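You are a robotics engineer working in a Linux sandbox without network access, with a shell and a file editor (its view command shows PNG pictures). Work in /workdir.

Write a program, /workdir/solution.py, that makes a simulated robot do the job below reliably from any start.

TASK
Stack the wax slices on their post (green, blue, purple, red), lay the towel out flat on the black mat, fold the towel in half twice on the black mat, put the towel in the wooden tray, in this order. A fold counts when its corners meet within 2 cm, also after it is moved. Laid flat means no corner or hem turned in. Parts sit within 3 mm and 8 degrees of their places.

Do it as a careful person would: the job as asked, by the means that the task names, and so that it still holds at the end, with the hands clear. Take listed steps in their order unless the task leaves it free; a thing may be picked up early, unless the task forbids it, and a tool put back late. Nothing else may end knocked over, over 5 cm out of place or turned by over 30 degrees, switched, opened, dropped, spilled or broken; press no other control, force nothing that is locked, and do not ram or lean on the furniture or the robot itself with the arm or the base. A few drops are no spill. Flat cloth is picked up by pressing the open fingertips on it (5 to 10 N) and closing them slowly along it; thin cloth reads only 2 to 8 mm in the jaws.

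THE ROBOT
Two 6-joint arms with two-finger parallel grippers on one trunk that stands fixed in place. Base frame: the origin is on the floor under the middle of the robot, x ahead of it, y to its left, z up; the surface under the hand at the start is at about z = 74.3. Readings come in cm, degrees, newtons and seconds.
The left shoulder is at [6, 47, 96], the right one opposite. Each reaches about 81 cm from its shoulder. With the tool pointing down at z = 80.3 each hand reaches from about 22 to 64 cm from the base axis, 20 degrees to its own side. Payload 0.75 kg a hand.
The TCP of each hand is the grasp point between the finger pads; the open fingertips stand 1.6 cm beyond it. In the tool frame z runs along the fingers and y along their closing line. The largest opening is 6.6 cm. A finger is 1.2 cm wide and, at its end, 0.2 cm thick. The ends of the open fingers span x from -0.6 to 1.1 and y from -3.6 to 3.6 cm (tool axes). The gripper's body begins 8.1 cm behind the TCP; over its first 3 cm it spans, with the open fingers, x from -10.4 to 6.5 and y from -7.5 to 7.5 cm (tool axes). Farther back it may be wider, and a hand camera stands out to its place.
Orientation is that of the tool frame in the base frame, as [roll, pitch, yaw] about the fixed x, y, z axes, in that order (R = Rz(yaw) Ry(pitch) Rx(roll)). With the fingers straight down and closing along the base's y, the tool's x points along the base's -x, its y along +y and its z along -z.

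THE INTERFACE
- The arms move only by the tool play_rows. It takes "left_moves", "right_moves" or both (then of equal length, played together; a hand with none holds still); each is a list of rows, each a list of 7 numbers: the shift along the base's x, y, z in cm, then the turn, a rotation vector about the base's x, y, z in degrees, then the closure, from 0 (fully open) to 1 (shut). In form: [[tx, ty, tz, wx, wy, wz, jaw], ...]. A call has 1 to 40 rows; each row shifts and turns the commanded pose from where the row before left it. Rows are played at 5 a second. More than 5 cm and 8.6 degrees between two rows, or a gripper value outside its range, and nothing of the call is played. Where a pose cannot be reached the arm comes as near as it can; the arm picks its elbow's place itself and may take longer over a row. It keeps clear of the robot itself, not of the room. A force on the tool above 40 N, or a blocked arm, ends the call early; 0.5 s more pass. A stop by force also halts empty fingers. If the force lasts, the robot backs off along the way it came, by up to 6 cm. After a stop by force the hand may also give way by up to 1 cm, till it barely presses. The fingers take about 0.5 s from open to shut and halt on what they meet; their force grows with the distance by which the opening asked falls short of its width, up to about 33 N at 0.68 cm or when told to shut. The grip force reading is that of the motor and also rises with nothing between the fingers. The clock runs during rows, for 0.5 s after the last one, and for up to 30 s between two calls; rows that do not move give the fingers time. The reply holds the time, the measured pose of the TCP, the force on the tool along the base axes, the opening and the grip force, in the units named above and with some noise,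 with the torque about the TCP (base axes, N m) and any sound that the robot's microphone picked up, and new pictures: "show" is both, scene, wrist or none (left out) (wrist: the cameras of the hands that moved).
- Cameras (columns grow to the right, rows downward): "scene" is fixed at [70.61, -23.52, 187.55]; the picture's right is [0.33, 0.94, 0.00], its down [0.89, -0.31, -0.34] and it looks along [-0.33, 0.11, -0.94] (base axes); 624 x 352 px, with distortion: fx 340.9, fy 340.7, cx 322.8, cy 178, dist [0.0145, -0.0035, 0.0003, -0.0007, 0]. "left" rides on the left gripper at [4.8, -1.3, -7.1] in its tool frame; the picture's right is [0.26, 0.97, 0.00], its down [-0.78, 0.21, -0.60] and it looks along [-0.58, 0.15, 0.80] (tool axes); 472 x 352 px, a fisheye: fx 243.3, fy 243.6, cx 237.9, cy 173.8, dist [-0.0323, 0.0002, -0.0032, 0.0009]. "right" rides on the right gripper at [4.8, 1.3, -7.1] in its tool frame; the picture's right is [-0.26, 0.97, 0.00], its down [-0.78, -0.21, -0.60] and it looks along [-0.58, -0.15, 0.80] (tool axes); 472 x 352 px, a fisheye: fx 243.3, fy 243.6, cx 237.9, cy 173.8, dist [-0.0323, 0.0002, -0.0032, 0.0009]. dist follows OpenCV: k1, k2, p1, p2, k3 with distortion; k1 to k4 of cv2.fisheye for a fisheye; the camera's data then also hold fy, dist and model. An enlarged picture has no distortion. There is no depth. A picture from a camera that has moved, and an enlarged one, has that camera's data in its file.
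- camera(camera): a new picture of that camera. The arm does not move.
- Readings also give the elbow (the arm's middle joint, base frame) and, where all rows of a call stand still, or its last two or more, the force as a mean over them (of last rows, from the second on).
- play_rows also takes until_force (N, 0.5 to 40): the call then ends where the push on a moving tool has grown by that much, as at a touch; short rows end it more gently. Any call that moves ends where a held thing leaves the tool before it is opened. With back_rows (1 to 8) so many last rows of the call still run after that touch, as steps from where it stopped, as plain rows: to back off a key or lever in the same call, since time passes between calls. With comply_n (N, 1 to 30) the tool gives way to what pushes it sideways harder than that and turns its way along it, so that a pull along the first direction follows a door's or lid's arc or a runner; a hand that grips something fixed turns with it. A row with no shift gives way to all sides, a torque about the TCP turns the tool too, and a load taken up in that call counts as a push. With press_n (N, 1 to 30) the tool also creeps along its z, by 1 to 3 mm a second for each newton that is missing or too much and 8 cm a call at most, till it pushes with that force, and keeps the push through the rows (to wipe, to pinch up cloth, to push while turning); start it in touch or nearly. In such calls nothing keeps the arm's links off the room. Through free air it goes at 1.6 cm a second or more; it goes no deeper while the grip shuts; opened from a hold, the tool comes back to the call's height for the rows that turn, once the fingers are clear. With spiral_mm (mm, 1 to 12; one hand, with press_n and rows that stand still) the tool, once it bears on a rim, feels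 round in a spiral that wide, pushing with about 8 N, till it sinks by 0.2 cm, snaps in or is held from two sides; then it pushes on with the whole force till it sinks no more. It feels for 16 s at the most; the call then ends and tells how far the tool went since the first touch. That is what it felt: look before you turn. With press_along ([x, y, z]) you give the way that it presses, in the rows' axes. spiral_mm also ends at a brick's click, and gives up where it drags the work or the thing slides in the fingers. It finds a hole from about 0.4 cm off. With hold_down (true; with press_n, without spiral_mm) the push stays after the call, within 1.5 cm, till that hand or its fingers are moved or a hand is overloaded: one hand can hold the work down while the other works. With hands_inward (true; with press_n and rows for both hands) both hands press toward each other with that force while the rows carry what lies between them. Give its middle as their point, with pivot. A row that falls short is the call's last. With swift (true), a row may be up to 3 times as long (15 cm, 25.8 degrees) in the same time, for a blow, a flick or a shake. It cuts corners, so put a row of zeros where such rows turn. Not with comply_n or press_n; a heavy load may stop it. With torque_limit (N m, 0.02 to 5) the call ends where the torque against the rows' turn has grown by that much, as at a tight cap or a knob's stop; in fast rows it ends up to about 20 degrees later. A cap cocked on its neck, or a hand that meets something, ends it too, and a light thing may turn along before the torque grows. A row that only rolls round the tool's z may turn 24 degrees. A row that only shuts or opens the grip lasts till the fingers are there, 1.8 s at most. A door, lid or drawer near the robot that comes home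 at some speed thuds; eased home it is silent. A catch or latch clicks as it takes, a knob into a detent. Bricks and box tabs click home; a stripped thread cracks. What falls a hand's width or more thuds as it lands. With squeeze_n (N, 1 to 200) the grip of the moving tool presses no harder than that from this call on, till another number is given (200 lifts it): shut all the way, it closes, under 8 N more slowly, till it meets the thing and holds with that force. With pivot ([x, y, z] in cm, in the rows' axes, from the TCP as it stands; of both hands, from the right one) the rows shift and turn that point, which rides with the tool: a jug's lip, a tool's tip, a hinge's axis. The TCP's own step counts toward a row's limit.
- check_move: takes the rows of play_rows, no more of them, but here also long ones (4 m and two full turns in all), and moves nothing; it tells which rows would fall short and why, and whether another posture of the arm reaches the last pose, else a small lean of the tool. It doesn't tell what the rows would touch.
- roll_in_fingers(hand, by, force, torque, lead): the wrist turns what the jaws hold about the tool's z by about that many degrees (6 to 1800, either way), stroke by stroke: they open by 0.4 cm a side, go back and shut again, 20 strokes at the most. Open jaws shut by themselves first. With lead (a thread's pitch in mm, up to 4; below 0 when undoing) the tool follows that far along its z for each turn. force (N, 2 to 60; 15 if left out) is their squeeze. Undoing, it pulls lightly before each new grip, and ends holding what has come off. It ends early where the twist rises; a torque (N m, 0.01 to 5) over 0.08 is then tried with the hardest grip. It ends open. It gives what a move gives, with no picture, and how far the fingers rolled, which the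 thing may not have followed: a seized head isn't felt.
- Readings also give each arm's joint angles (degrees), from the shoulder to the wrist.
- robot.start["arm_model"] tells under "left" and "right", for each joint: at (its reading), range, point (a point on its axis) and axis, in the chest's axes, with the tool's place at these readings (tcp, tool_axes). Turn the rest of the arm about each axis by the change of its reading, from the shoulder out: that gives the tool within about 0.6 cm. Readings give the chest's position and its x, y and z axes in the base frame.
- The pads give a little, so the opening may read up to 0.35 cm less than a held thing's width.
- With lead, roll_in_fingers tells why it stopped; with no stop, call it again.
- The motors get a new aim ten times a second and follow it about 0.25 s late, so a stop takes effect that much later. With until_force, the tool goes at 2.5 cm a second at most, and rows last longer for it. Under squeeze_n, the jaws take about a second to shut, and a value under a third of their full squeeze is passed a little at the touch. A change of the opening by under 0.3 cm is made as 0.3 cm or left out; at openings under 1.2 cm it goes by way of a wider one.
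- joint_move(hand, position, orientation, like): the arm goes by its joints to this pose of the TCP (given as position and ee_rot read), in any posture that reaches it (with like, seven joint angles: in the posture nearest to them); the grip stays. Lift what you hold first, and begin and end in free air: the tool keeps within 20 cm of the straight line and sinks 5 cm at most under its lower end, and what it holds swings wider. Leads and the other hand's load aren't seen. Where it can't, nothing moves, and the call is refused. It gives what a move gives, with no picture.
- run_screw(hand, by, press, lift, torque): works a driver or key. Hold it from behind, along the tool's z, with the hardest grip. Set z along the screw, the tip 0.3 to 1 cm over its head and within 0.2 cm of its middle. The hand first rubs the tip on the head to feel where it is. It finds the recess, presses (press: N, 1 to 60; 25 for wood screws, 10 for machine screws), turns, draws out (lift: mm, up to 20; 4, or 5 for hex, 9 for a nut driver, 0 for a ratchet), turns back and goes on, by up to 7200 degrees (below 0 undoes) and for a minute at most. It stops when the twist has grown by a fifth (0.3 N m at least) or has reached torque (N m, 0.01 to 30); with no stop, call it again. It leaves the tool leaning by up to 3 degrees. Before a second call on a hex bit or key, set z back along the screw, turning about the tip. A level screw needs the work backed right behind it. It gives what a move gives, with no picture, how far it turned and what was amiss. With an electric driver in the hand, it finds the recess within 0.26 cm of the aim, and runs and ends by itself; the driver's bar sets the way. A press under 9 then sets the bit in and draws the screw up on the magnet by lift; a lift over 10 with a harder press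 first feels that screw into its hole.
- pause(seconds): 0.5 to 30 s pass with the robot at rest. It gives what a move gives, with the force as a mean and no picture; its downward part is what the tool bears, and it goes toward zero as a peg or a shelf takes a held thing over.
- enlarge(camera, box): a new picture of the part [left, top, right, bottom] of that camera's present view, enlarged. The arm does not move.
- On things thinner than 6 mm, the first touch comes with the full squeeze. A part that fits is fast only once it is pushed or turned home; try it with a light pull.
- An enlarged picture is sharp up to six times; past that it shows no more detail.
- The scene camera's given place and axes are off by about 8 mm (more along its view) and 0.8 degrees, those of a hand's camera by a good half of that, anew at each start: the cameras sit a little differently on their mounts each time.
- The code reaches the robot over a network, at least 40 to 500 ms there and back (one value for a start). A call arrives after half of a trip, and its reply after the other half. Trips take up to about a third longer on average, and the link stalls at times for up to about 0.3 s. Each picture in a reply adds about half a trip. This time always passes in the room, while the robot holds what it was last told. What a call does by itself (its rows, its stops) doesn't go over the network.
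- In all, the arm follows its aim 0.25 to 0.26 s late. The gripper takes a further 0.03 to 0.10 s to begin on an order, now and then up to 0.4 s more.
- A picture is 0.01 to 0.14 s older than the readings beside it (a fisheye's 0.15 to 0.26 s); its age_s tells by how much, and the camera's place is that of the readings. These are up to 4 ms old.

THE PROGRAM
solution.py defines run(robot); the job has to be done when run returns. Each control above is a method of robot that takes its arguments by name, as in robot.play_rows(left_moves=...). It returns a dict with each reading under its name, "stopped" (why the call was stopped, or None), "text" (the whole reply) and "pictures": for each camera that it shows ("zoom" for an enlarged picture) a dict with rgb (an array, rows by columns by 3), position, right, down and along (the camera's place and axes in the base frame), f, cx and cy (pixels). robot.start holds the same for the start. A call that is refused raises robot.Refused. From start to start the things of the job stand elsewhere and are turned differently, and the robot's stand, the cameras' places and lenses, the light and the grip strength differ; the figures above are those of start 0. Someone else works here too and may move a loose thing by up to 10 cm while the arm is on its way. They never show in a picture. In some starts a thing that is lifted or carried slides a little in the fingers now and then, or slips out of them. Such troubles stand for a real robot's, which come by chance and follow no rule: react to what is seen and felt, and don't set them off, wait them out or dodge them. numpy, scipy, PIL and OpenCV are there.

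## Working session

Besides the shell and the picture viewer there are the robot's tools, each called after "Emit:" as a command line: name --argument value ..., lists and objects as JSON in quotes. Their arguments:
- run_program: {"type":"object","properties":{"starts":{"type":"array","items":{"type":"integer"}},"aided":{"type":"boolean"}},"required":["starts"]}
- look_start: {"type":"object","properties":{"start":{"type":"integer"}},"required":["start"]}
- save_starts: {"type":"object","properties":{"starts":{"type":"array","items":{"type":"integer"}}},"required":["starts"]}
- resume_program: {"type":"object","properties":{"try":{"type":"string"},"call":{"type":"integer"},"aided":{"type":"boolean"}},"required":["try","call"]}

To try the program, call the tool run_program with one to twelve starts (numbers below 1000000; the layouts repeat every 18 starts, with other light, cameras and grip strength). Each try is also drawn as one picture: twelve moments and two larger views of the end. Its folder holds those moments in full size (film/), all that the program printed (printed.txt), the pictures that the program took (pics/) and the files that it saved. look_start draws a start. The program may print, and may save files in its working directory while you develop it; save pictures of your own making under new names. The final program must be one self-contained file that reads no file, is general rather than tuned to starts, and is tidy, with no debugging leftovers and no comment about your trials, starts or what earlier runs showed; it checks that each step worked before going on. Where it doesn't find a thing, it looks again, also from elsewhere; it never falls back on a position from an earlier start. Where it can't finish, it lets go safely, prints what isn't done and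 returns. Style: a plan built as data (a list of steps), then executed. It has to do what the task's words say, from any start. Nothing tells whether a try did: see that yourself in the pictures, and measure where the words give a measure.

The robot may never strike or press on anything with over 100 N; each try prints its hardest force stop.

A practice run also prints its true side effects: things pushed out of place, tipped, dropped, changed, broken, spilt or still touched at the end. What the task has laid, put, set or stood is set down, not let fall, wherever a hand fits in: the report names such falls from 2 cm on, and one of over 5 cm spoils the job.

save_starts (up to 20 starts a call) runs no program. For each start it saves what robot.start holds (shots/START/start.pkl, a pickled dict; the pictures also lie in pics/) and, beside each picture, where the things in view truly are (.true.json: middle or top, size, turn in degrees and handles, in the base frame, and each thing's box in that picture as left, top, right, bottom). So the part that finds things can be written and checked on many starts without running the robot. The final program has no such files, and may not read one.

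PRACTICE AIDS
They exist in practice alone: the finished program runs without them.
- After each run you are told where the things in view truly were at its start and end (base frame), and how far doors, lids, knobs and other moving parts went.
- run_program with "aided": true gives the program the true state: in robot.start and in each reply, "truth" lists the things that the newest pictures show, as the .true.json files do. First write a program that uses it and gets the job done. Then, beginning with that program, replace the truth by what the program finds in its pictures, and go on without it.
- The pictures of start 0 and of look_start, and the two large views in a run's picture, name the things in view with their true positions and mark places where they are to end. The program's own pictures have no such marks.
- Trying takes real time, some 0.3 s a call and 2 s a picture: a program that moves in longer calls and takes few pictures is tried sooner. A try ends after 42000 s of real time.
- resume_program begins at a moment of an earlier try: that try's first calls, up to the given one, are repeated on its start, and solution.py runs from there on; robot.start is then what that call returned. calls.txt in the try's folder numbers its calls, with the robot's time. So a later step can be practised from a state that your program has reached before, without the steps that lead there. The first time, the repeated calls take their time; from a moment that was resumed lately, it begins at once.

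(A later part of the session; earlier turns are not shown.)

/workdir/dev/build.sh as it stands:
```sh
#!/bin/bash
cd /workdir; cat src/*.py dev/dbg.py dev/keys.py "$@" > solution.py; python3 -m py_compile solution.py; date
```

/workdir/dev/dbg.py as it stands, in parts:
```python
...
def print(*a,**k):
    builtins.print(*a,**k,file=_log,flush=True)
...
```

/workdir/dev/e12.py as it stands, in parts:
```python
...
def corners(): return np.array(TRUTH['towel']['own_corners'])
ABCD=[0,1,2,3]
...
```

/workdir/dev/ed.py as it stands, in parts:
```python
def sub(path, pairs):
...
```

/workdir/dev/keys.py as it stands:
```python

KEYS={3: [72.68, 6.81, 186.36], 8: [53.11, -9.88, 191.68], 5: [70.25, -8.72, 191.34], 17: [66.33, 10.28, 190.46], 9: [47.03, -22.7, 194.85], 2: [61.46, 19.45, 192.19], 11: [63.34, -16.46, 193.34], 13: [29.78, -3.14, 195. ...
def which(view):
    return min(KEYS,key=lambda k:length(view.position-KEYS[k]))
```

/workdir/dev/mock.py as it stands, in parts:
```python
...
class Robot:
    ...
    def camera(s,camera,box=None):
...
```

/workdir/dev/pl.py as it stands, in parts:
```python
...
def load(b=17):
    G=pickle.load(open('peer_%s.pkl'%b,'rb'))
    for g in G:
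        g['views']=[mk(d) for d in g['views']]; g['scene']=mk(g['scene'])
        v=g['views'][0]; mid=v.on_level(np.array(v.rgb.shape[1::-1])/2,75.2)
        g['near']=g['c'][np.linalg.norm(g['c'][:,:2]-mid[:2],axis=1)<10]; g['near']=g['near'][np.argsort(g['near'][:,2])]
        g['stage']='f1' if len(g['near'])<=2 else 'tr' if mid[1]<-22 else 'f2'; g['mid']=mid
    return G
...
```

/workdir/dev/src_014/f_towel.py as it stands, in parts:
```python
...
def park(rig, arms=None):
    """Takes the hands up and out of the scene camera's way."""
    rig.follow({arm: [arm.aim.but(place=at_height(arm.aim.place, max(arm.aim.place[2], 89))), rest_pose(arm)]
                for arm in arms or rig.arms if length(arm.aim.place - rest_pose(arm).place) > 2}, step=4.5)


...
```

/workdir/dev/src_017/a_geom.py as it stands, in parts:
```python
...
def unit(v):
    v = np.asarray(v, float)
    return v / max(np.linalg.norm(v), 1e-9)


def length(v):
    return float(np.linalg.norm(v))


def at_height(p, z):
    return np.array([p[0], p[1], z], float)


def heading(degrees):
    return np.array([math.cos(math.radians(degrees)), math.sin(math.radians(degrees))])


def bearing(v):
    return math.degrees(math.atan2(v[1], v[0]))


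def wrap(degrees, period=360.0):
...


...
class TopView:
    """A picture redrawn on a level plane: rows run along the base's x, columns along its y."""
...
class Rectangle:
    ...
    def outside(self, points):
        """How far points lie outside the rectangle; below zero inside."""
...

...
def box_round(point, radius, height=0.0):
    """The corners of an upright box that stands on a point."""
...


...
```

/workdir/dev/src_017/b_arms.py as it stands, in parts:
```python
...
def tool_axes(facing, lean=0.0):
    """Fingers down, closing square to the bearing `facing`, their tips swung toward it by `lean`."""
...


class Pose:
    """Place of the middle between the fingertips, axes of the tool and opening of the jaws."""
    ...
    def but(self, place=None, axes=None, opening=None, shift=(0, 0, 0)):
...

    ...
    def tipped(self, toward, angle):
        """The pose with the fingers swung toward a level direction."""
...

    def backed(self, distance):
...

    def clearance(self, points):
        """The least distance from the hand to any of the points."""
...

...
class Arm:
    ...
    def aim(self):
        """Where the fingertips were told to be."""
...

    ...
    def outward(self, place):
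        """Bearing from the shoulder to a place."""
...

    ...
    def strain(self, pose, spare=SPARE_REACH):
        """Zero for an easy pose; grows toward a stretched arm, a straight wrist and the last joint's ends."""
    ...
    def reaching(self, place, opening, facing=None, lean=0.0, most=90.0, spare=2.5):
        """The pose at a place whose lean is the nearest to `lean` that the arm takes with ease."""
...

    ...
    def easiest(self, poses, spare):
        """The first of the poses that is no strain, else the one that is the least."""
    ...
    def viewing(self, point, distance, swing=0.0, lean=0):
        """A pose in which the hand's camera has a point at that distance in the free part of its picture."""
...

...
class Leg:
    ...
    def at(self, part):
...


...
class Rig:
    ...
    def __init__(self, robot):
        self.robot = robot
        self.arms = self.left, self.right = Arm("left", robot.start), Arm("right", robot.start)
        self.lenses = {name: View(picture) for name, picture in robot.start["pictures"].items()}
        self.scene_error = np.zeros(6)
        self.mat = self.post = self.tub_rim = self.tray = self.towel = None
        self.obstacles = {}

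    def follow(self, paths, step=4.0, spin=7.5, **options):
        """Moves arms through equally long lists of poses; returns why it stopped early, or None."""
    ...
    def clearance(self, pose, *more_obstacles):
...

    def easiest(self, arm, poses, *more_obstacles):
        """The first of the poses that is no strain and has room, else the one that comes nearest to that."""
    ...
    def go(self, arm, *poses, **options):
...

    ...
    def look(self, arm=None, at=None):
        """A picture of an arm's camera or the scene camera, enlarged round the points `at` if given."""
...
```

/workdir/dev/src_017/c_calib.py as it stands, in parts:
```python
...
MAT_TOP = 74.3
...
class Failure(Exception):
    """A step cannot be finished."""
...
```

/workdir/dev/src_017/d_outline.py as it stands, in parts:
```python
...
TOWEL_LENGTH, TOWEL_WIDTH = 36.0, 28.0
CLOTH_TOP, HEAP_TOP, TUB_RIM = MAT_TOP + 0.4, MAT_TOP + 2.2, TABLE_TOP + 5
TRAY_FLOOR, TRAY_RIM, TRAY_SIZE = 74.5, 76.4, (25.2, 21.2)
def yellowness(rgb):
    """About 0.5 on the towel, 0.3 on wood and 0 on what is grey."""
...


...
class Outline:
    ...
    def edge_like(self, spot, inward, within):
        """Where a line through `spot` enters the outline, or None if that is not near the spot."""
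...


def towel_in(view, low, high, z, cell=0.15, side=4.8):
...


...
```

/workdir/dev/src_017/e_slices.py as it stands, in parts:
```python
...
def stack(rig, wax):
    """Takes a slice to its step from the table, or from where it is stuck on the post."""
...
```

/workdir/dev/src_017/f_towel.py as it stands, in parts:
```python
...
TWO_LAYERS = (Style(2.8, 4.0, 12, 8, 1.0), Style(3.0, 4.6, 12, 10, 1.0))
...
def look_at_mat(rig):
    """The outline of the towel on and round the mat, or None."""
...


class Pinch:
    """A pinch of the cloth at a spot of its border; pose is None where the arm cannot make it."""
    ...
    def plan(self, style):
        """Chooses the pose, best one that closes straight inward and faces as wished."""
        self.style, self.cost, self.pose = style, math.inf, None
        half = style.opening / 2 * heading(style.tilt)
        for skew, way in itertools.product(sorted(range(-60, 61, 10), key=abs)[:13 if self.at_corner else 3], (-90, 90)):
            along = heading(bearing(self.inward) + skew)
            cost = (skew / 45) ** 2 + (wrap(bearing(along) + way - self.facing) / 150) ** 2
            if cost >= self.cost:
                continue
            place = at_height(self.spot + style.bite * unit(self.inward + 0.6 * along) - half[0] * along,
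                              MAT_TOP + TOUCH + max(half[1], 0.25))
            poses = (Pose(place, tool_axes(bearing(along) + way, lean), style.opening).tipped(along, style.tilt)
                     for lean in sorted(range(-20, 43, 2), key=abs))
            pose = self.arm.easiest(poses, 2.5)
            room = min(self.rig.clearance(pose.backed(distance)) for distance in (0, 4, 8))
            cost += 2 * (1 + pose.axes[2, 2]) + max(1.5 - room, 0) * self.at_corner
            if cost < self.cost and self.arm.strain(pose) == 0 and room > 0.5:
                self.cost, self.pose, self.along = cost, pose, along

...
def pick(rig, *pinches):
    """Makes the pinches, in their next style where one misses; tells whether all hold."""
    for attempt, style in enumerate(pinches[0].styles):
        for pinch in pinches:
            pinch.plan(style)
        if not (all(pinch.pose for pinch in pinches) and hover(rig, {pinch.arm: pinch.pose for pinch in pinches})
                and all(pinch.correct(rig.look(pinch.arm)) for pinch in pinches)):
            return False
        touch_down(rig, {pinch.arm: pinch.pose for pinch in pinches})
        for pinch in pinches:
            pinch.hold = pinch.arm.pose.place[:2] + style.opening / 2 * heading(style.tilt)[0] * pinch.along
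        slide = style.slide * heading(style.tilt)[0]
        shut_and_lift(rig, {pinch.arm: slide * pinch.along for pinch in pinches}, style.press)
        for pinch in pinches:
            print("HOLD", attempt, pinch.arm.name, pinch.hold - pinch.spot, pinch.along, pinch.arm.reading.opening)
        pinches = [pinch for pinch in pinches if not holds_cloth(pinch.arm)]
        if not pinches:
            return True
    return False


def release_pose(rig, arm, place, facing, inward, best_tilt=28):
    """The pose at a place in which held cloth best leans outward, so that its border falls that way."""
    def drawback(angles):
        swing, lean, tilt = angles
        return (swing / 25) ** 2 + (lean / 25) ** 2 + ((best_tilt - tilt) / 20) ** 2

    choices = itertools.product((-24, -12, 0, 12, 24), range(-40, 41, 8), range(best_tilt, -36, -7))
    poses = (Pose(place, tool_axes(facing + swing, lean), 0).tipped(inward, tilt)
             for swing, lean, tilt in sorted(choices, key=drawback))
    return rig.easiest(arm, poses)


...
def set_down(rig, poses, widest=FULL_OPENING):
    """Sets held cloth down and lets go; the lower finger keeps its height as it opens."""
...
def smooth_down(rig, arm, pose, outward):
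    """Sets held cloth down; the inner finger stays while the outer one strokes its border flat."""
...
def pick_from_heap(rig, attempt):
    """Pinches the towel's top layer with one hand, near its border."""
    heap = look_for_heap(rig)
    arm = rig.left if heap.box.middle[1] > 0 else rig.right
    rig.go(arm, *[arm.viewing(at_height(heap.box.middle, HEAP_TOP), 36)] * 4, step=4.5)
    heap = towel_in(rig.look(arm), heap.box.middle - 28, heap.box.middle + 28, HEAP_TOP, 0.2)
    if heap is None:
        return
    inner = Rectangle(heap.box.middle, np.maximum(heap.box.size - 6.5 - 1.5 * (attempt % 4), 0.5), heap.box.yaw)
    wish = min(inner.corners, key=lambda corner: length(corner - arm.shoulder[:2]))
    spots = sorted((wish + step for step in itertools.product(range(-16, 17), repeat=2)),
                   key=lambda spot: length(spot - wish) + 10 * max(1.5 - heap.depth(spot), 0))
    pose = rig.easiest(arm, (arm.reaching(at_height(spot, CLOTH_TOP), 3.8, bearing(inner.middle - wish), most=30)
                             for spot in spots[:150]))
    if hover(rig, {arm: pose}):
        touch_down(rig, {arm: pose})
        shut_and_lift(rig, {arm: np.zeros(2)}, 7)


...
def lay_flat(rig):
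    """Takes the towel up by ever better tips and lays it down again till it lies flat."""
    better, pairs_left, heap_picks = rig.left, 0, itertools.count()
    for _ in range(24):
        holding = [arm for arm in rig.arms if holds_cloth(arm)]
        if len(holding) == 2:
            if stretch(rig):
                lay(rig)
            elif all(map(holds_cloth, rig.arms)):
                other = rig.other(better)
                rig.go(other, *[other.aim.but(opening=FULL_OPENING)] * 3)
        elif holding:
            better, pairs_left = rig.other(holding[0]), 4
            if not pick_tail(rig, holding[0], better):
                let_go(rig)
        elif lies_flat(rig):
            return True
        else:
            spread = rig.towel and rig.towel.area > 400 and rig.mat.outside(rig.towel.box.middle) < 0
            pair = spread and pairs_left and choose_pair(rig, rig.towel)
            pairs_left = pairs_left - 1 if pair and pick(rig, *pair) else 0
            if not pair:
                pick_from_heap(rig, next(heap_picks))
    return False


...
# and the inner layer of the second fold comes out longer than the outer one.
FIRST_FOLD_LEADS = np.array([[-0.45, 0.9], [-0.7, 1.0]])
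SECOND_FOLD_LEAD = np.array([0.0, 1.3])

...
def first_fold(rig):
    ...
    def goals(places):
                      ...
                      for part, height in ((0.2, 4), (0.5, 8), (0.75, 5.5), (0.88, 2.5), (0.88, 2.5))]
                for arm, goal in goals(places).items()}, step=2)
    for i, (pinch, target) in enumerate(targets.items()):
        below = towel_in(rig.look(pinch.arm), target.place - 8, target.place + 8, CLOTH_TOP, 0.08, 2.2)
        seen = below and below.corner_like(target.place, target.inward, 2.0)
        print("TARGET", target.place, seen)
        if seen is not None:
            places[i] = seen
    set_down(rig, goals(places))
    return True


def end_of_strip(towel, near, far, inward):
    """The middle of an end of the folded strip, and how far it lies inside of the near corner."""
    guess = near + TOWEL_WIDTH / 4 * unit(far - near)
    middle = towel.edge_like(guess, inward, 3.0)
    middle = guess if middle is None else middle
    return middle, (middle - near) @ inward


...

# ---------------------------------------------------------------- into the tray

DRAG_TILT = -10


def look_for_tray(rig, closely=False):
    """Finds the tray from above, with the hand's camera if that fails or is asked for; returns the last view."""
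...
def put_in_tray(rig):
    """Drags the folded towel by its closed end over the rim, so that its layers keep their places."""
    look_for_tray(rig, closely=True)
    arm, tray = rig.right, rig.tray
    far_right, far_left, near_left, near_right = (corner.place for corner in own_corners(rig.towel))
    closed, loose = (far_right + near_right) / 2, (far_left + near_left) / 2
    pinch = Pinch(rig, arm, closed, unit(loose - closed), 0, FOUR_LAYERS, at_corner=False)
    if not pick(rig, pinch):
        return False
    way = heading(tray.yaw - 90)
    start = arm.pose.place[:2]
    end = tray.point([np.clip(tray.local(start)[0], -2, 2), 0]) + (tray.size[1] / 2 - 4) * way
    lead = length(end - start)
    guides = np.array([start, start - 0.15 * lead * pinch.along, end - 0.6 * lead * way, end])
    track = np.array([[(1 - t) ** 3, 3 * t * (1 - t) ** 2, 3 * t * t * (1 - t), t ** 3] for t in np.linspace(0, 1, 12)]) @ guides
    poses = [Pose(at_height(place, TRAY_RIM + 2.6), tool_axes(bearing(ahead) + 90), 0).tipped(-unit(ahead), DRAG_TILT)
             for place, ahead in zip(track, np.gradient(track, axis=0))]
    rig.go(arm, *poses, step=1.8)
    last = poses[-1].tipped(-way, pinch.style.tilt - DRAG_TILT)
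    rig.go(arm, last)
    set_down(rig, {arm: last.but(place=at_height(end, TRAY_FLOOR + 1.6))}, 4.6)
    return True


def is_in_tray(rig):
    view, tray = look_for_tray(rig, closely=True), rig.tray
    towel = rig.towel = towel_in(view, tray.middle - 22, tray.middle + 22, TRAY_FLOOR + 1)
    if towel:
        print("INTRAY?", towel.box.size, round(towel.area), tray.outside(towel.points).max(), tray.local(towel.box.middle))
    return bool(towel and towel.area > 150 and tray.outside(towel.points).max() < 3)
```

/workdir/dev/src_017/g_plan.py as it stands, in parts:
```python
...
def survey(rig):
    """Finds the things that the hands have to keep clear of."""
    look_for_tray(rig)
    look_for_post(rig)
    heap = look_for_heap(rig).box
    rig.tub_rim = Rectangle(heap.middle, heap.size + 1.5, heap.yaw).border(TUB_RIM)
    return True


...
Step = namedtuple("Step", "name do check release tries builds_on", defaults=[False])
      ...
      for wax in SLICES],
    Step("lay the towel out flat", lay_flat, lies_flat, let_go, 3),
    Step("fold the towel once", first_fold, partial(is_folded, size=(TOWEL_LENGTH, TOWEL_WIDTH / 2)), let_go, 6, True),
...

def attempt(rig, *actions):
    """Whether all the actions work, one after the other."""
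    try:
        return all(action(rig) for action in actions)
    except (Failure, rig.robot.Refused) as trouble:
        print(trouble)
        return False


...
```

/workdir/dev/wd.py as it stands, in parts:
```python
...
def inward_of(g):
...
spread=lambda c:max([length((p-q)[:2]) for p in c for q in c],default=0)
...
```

```bash
cd /workdir && cat > src/d_tips.py <<'E'


# ---------------------------------------------------------------- measuring how well corners meet

PEEPS = ((11, 0), (6.5, -2.5), (6.5, 2.5), (2.5, 4), (2.5, -4), (-1, 0))    # steps of the camera, in the tool frame


def wedge_scores(top, inward):
    """For each cell, how clearly two edges start there that have lit cloth between them."""
    shade = np.log(np.maximum(top.rgb @ np.float32([0.5, 0.5, -0.8]), 0) + 12)
    slope = np.stack([ndimage.gaussian_filter(shade, 1.0, order) for order in ((1, 0), (0, 1))], -1)
    steep = np.linalg.norm(slope, axis=-1) + 1e-6
    crest = np.minimum(steep / ndimage.maximum_filter(steep, 3) / 0.9, 1) ** 2
    on_cloth = ndimage.maximum_filter(yellowness(top.rgb), 5) > 0.36
    weight = steep ** 2 / (steep ** 2 + 0.025 ** 2) * crest * on_cloth * ndimage.minimum_filter(top.seen, 9)
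    reach = round(0.5 / top.cell)

    def edge(angle, side):
        along, inside = (heading(bearing(inward) + side * (angle - back)) for back in (0, 90))
        ray = np.zeros((2 * reach + 1,) * 2, np.float32)
        np.add.at(ray, tuple(np.round(reach + np.outer(along, np.linspace(2, reach, 40))).astype(int)), 1 / 40)
        fitting = np.float32(weight * np.maximum(slope @ inside / steep, 0) ** 12)
        return cv2.filter2D(fitting, -1, ray - 0.5 * ray[::-1, ::-1])

    left, right = ({angle: edge(angle, side) for angle in range(-10, 111, 8)} for side in (1, -1))
    return np.max([np.minimum(left[a], right[b]) for a in left for b in right if 40 < a + b < 135], 0)


def rays_to_wedges(view, spot, inward):
    """The camera's place, and directions and scores of all that looks like a layer's corner near a spot."""
    top = TopView(view, spot - 4.5, spot + 4.5, CLOTH_TOP + 0.6, 0.04)
    scores = wedge_scores(top, inward)
    peaks = (scores >= min(0.35, scores.max())) & (scores == ndimage.maximum_filter(scores, 9))
    best = np.argsort(-scores[peaks])[:16]
    return view.position, view.rays(top.pixels[peaks][best]), scores[peaks][best]


def crossings(sightings):
    """The places at which rays from several pictures meet; each ray is used once."""
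    places = []
    for (p, first, _), (q, second, _) in itertools.combinations(sightings, 2):
        for a, b in itertools.product(first, second):
            s, t = np.linalg.lstsq(np.column_stack([a, -b]), q - p, rcond=None)[0]
            places.append((p + s * a + q + t * b) / 2)
    places = np.reshape([place for place in places if MAT_TOP - 1.8 < place[2] < MAT_TOP + 5.7], (-1, 3))
    votes = [scores * np.exp(-(np.linalg.norm(np.cross((places - p)[:, None], rays), axis=-1) / 0.17) ** 2)
             for p, rays, scores in sightings]
    found = []
    while (support := sum(vote.max(1) for vote in votes)).max(initial=0) > 2.4:
        best = support.argmax()
        found.append(places[best, :2])
        for vote in votes:
            vote[:, vote[best].argmax()] *= vote[best].max() < 0.1
    return found


class Bunch:
    """Corners of the towel that lie on one another: their places, and the outline and its tip there."""

    def __init__(self, view, spot, inward):
        self.outline = towel_in(view, spot - 13, spot + 13, CLOTH_TOP + 0.3, 0.1)
        if self.outline is None:
            raise Failure("the corners of the towel are not to be seen")
        self.inward, self.tip = inward, min(self.outline.points, key=lambda point: point @ inward)
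        self.places = [self.tip]

    @property
    def middle(self):
        return (np.min(self.places, 0) + np.max(self.places, 0)) / 2

    @property
    def gap(self):
        return max(length(a - b) for a in self.places for b in self.places)

    def add_covered(self, earlier):
        """Adds those of the corners seen earlier that now lie hidden under the others."""
        self.places += [place for place in earlier if (place - self.tip) @ self.inward > 0
                        and min(length(place - seen) for seen in self.places) > 0.6]


def look_at_corners(rig, spots):
    """For each arm and its (spot, inward), the bunch of corners there, from close pictures taken at several places."""
    def go_over(shift):
        rig.follow({arm: [pose.but(shift=pose.axes[:, :2] @ shift)] * 3 for arm, pose in poses.items()}, step=4.5)

    def over(arm, spot, inward):
        return arm.viewing(at_height(spot + inward, CLOTH_TOP), 22, bearing(inward) - arm.outward(spot))

    poses = {arm: over(arm, *spots[arm]) for arm in spots}
    go_over((3, 0))
    bunches = {arm: Bunch(rig.look(arm), *spots[arm]) for arm in spots}
    poses = {arm: over(arm, bunch.tip, bunch.inward) for arm, bunch in bunches.items()}
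    sightings = {arm: [] for arm in spots}
    for peep in PEEPS:
        go_over(peep)
        for arm, bunch in bunches.items():
            spot = bunch.tip + bunch.inward
            view = rig.look(arm, at=box_round(at_height(spot, CLOTH_TOP), 3, 1.5))
            sightings[arm].append(rays_to_wedges(view, spot, bunch.inward))
    for arm, bunch in bunches.items():
        bunch.places = crossings(sightings[arm]) or bunch.places
        print("BUNCH", arm.name, bunch.tip, bunch.inward, np.round(bunch.places, 2).tolist())
    park(rig, list(spots))
    return bunches
E
cd dev && python3 - <<'E'
from ed import sub
sub('f_towel.py',[
("""            room = min(self.rig.clearance(pose.backed(distance)) for distance in (0, 4, 8))
            cost += 2 * (1 + pose.axes[2, 2]) + max(1.5 - room, 0) * self.at_corner""",
"""            room = min(self.rig.clearance(pose.backed(distance)) for distance in (0, 4, 8))
            cost += 2 * (1 + pose.axes[2, 2]) + max(2 - room, 0) * self.at_corner
            cost += max(0.3 - pose.clearance(self.rig.tub_rim), 0)"""),
("""        for pinch in pinches:
            pinch.hold =""","""        if any(pinch.arm.pose.place[2] > pinch.pose.place[2] + 1.3 for pinch in pinches):
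            rig.follow({pinch.arm: [pinch.pose.backed(8)] for pinch in pinches})
            return False
        for pinch in pinches:
            pinch.hold ="""),
("    return rig.easiest(arm, poses)\n","    return rig.easiest(arm, poses, rig.tub_rim)\n"),
("""    pose = rig.easiest(arm, (arm.reaching(at_height(spot, CLOTH_TOP), 3.8,""","""    height = TRAY_FLOOR + 1.4 if rig.tray.outside(wish) < 0 else CLOTH_TOP
    pose = rig.easiest(arm, (arm.reaching(at_height(spot, height), 3.8,"""),
("    better, pairs_left, heap_picks = rig.left, 0, itertools.count()\n","    better, pairs_left, heap_picks = rig.left, 0, itertools.count()\n    rig.layings += 1\n"),
("FIRST_FOLD_LEADS = np.array([[-0.45, 0.9], [-0.7, 1.0]])\nSECOND_FOLD_LEAD = np.array([0.0, 1.3])","FIRST_FOLD_LEADS = np.array([[-0.1, 0.55], [0.0, 0.9]])\nSECOND_FOLD_LEAD = np.array([0.1, 0.55])"),
("    set_down(rig, goals(places))\n","    set_down(rig, goals(places))\n    rig.covered = {arm: [place] for arm, place in zip(rig.arms, places)}\n"),
(("def end_of_strip","# ---------------------------------------------------------------- into the tray"),'''def end_of_strip(outline, corner, inward):
    """The middle of the end of the folded strip that has the given near corner."""
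    guess = corner + TOWEL_WIDTH / 4 * heading(wrap(bearing(inward) + 90, 180))
    middle = outline.edge_like(guess, inward, 3.0)
    return guess if middle is None else middle


def second_fold(rig):
    """Takes both layers of the strip's right end by their middle and lays them on its left end."""
    arm, left, right = rig.right, rig.bunches[rig.left], rig.bunches[rig.right]
    way = unit(left.middle - right.middle)
    pinch = Pinch(rig, arm, end_of_strip(right.outline, right.middle, way), way, 0, TWO_LAYERS, at_corner=False)
    if not pick(rig, pinch):
        return False
    if not 0.34 < arm.reading.opening < 0.56:
        set_down(rig, {arm: release_pose(rig, arm, at_height(pinch.hold, MAT_TOP + 1.3), pinch.pose.facing, way)})
        return False
    depth = (pinch.hold - right.middle) @ way
    goal = end_of_strip(left.outline, left.middle, -way)
    upright = Pose(pinch.pose.place, tool_axes(pinch.pose.facing, 8), 0)
    drag = next(d for d in range(40) if not arm.strain(upright.but(place=at_height(goal - (2 + d) * way, MAT_TOP + 2.3))))
    print("DRAG", drag)
    if drag:
        rig.go(arm, arm.aim.but(place=at_height(pinch.spot - (drag - 4.5) * way, MAT_TOP + 5.5)), step=2)
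        before, left = left, look_at_corners(rig, {rig.left: (left.tip - drag * way, left.inward)})[rig.left]
        left.add_covered(before.places + left.tip - before.tip)
        way = unit(left.middle - right.middle + drag * way)
        goal = end_of_strip(left.outline, left.middle, -way)
    rig.go(arm, *[upright.but(place=at_height(goal - back * way, MAT_TOP + height))
                  for back, height in ((27, 9.5), (18, 12), (11, 9), (7, 5.5), (7, 5.5))], step=2)
    below = towel_in(rig.look(arm), goal - 10, goal + 10, CLOTH_TOP, 0.08, 2.2)
    seen = below and below.edge_like(goal, -way, 2.5)
    print("TARGET", goal, seen)
    print("SLANT", left.middle, right.middle, way, np.array([depth]))
    goal = (goal if seen is None else seen) + SECOND_FOLD_LEAD + 0.8 * ((left.middle - goal) @ way - depth) * way
    smooth_down(rig, arm, release_pose(rig, arm, at_height(goal, MAT_TOP + 2.3), pinch.pose.facing, -way, 14), way)
    rig.covered = {rig.left: left.places}
    return True


def corners_meet(rig, spots, limit):
    """Whether the corners at each spot meet; the margin for errors of sight shrinks with each new beginning."""
    rig.bunches = look_at_corners(rig, spots)
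    for arm, bunch in rig.bunches.items():
        bunch.add_covered(rig.covered.get(arm, ()))
        print("GAP", arm.name, round(bunch.gap, 2), np.round(rig.covered.get(arm, ()), 2).tolist())
    return all(bunch.gap < limit + 0.04 * rig.layings for bunch in rig.bunches.values())


def near_corner(towel, side):
    """The near corner of an outline's rectangle on the left (1) or right (-1), and the way inward from it."""
    inward = heading(wrap(towel.box.yaw, 90) - 45 * side)
    return min(towel.box.corners, key=lambda corner: corner @ inward), inward


def is_folded(rig, size, sides, limit):
    """Whether the towel lies on the mat as a rectangle of a size whose corners meet on the given sides."""
    park(rig)
    towel = rig.towel = look_at_mat(rig)
    if towel:
        print("FOLDED?", size, towel.box.size, round(towel.box.yaw), round(towel.area), len(towel.corners))
    return bool(towel and len(towel.corners) >= 4 and np.abs(towel.box.size - size).max() < 3.5
                and towel.area > 0.8 * np.prod(towel.box.size) and rig.mat.outside(towel.points).max() < 0
                and corners_meet(rig, {arm: near_corner(towel, arm.side) for arm in rig.arms if arm.side in sides}, limit))


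is_folded_once = partial(is_folded, size=(TOWEL_LENGTH, TOWEL_WIDTH / 2), sides=(1, -1), limit=1.9)
is_folded_twice = partial(is_folded, size=(TOWEL_LENGTH / 2, TOWEL_WIDTH / 2), sides=(1,), limit=1.75)


'''),
("DRAG_TILT = -10\n\n\n",""),
("tool_axes(bearing(ahead) + 90), 0).tipped(-unit(ahead), DRAG_TILT)","tool_axes(bearing(ahead) + 90), 0)"),
("pinch.style.tilt - DRAG_TILT","pinch.style.tilt"),
("    return bool(towel and towel.area > 150 and tray.outside(towel.points).max() < 3)","    return bool(towel and towel.area > 150 and tray.outside(towel.points).max() < 3\n                and corners_meet(rig, {rig.right: near_corner(towel, 1)}, 1.9))"),
])
sub('g_plan.py',[("heap.size + 1.5","heap.size + 2.2"),
(('    Step("lay the towel out flat"',']\n\n\ndef attempt'),'''    Step("lay the towel out flat", lay_flat, lies_flat, let_go, 12),
    Step("fold the towel once", first_fold, is_folded_once, let_go, 16, True),
    Step("fold the towel again", second_fold, is_folded_twice, let_go, 12, True),
    Step("put the towel in the tray", put_in_tray, is_in_tray, let_go, 6, True),
''')])
sub('b_arms.py',[("        self.obstacles = {}\n","        self.obstacles = {}\n        self.bunches, self.covered, self.layings = {}, {}, 0\n")])
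E
cat > t_w2.py <<'E'
from wd import *
import time
G=load(); t=time.time()
for g in G[::9]:
    S=[rays_to_wedges(v,g['mid'][:2],inward_of(g)) for v in g['views']]; S=S+S[:2]
    S=[(p+1e-3*i,r,s) for i,(p,r,s) in enumerate(S)]
    m=crossings(S); print(g['s'],g['stage'],'%.1f %.1f'%(spread(g['near']),spread(m)),len(m))
print(time.time()-t)
E
python3 -W ignore t_w2.py
```

```text
42 f1 0.9 1.2 4
43 f1 2.8 2.9 3
43 f2 1.4 1.4 4
44 tr 1.7 1.0 2
45 f1 0.8 0.9 2
46 f1 2.0 1.9 3
47 f2 2.3 2.3 5
48 f1 1.9 1.9 2
48 f1 1.0 0.0 1
49 f1 1.6 1.7 4
50 f2 3.0 0.8 2
51 tr 2.7 2.0 3
52 f1 1.0 0.0 1
53 f1 1.1 1.1 3
53 f1 1.9 1.9 3
5.555730819702148
```

```bash
cd /workdir/dev && cat > e15.py <<'E'
# cloth cycles only, with tracked releases; use after e12.py
import sys
INSPECT=False
RIG=[]
def track(what):
    rig=RIG[0]; names=[sys._getframe(i).f_code.co_name for i in range(2,6)]
    if {'first_fold','second_fold'}&set(names):
        rig.robot.camera(camera='scene'); print('TRACK',what,corners()[ABCD].tolist(),[a.pose.place.round(2).tolist() for a in rig.arms])
_lower=lower
def lower(rig,poses):
    RIG[:]=[rig,True]; _lower(rig,poses); track('down')
_lifted=lifted
def lifted(pose):
    if RIG[1]: RIG[1]=False; track('open')
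    return _lifted(pose)
def anew(rig): rig.layings=0; return True
PLAN=PLAN[:2]+([Step('anew',anew,lambda rig:True,let_go,1)]+PLAN[-4:])*4
_attempt=attempt
def attempt(rig,*a):
    return time.time()-_t0<6000 and _attempt(rig,*a)
E
./build.sh dev/e12.py dev/e15.py && python3 -W ignore mock.py 0 2>&1 | tail -8; grep -v '^  #' /tmp/mock/log.txt | grep -A32 -m1 'STEP fold the towel once' | cut -c1-170
```

```text
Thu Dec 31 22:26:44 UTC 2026
0 done 3 293.8
STEP fold the towel once
CORRECT left [56.96 10.14] [57.47  8.73]
CORRECT right [ 57.26 -24.89] None
DID fold the towel once False
FLAT? [35.35 27.97] -90 979 [(29.4, -25.3, True), (57.3, -24.9, True), (57.0, 10.1, True), (29.2, 10.0, True)]
CHECK lay the towel out flat True
ABCD 3 2 1 0
LAID [[28.5, 10.6, 74.6], [56.5, 10.6, 74.6], [56.5, -25.0, 74.6], [28.5, -25.0, 74.6]] None
STEP fold the towel once
CORRECT left [56.96 10.14] [57.47  8.73]
CORRECT right [ 57.26 -24.89] None
DID fold the towel once False
FLAT? [35.35 27.97] -90 979 [(29.4, -25.3, True), (57.3, -24.9, True), (57.0, 10.1, True), (29.2, 10.0, True)]
CHECK lay the towel out flat True
ABCD 3 2 1 0
LAID [[28.5, 10.6, 74.6], [56.5, 10.6, 74.6], [56.5, -25.0, 74.6], [28.5, -25.0, 74.6]] None
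STEP fold the towel once
CORRECT left [56.96 10.14] [57.47  8.73]
CORRECT right [ 57.26 -24.89] None
DID fold the towel once False
FLAT? [35.35 27.97] -90 979 [(29.4, -25.3, True), (57.3, -24.9, True), (57.0, 10.1, True), (29.2, 10.0, True)]
CHECK lay the towel out flat True
ABCD 3 2 1 0
LAID [[28.5, 10.6, 74.6], [56.5, 10.6, 74.6], [56.5, -25.0, 74.6], [28.5, -25.0, 74.6]] None
STEP fold the towel once
CORRECT left [56.96 10.14] [57.47  8.73]
CORRECT right [ 57.26 -24.89] None
DID fold the towel once False
FLAT? [35.35 27.97] -90 979 [(29.4, -25.3, True), (57.3, -24.9, True), (57.0, 10.1, True), (29.2, 10.0, True)]
CHECK lay the towel out flat True
ABCD 3 2 1 0
LAID [[28.5, 10.6, 74.6], [56.5, 10.6, 74.6], [56.5, -25.0, 74.6], [28.5, -25.0, 74.6]] None
STEP fold the towel once
```

```bash
cd /workdir; ls; ls src dev; wc -l src/*.py; cat dev/build.sh
```

```text
__pycache__
dev
pics
runs
shots
solution.py
src
start0
dev:
build.sh
camerr.py
col.py
dbg.py
dbgmove.py
e1.py
e10.py
e11.py
e12.py
e13.py
e14.py
e15.py
e2.py
e3.py
e4.py
e5.py
e6.py
e7.py
e8.py
e9.py
ed.py
f1.py
fitmodel.py
fric.py
insp.pkl
keys.py
lays.py
lib.py
m.png
m0.png
m1.png
mk_peer.py
mkkeys.py
mkresume.py
mock.py
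mont.py
nocloth.py
noring.py
peer_17.pkl
pin.py
pl.py
pnp.pkl
pnp.py
resume.py
see.pkl
show.py
show2.py
src_010
src_011
src_013
src_014
src_015
src_016
src_017
sum.py
t_c.py
t_f1.py
t_f2.py
t_fold.py
t_insp.py
t_mat.py
t_or.py
t_out.py
t_p2.py
t_post.py
t_pre.py
t_r1.py
t_r2.py
t_r3.py
t_ring.py
t_seat.py
t_see.py
t_see2.py
t_see3.py
t_tr.py
t_tr2.py
t_tr3.py
t_tray.py
t_tub.py
t_w.py
t_w0.py
t_w2.py
t_x.py
t_z.py
t_z2.py
t_z3.py
t_z4.py
tips.py
w.pkl
wd.py
z16.pkl

src:
a_geom.py
b_arms.py
c_calib.py
d_outline.py
d_tips.py
e_slices.py
f_towel.py
g_plan.py
  161 src/a_geom.py
  303 src/b_arms.py
  165 src/c_calib.py
  109 src/d_outline.py
  104 src/d_tips.py
  281 src/e_slices.py
  498 src/f_towel.py
   58 src/g_plan.py
 1679 total
#!/bin/bash
cd /workdir; cat src/*.py dev/dbg.py dev/keys.py "$@" > solution.py; python3 -m py_compile solution.py; date
```

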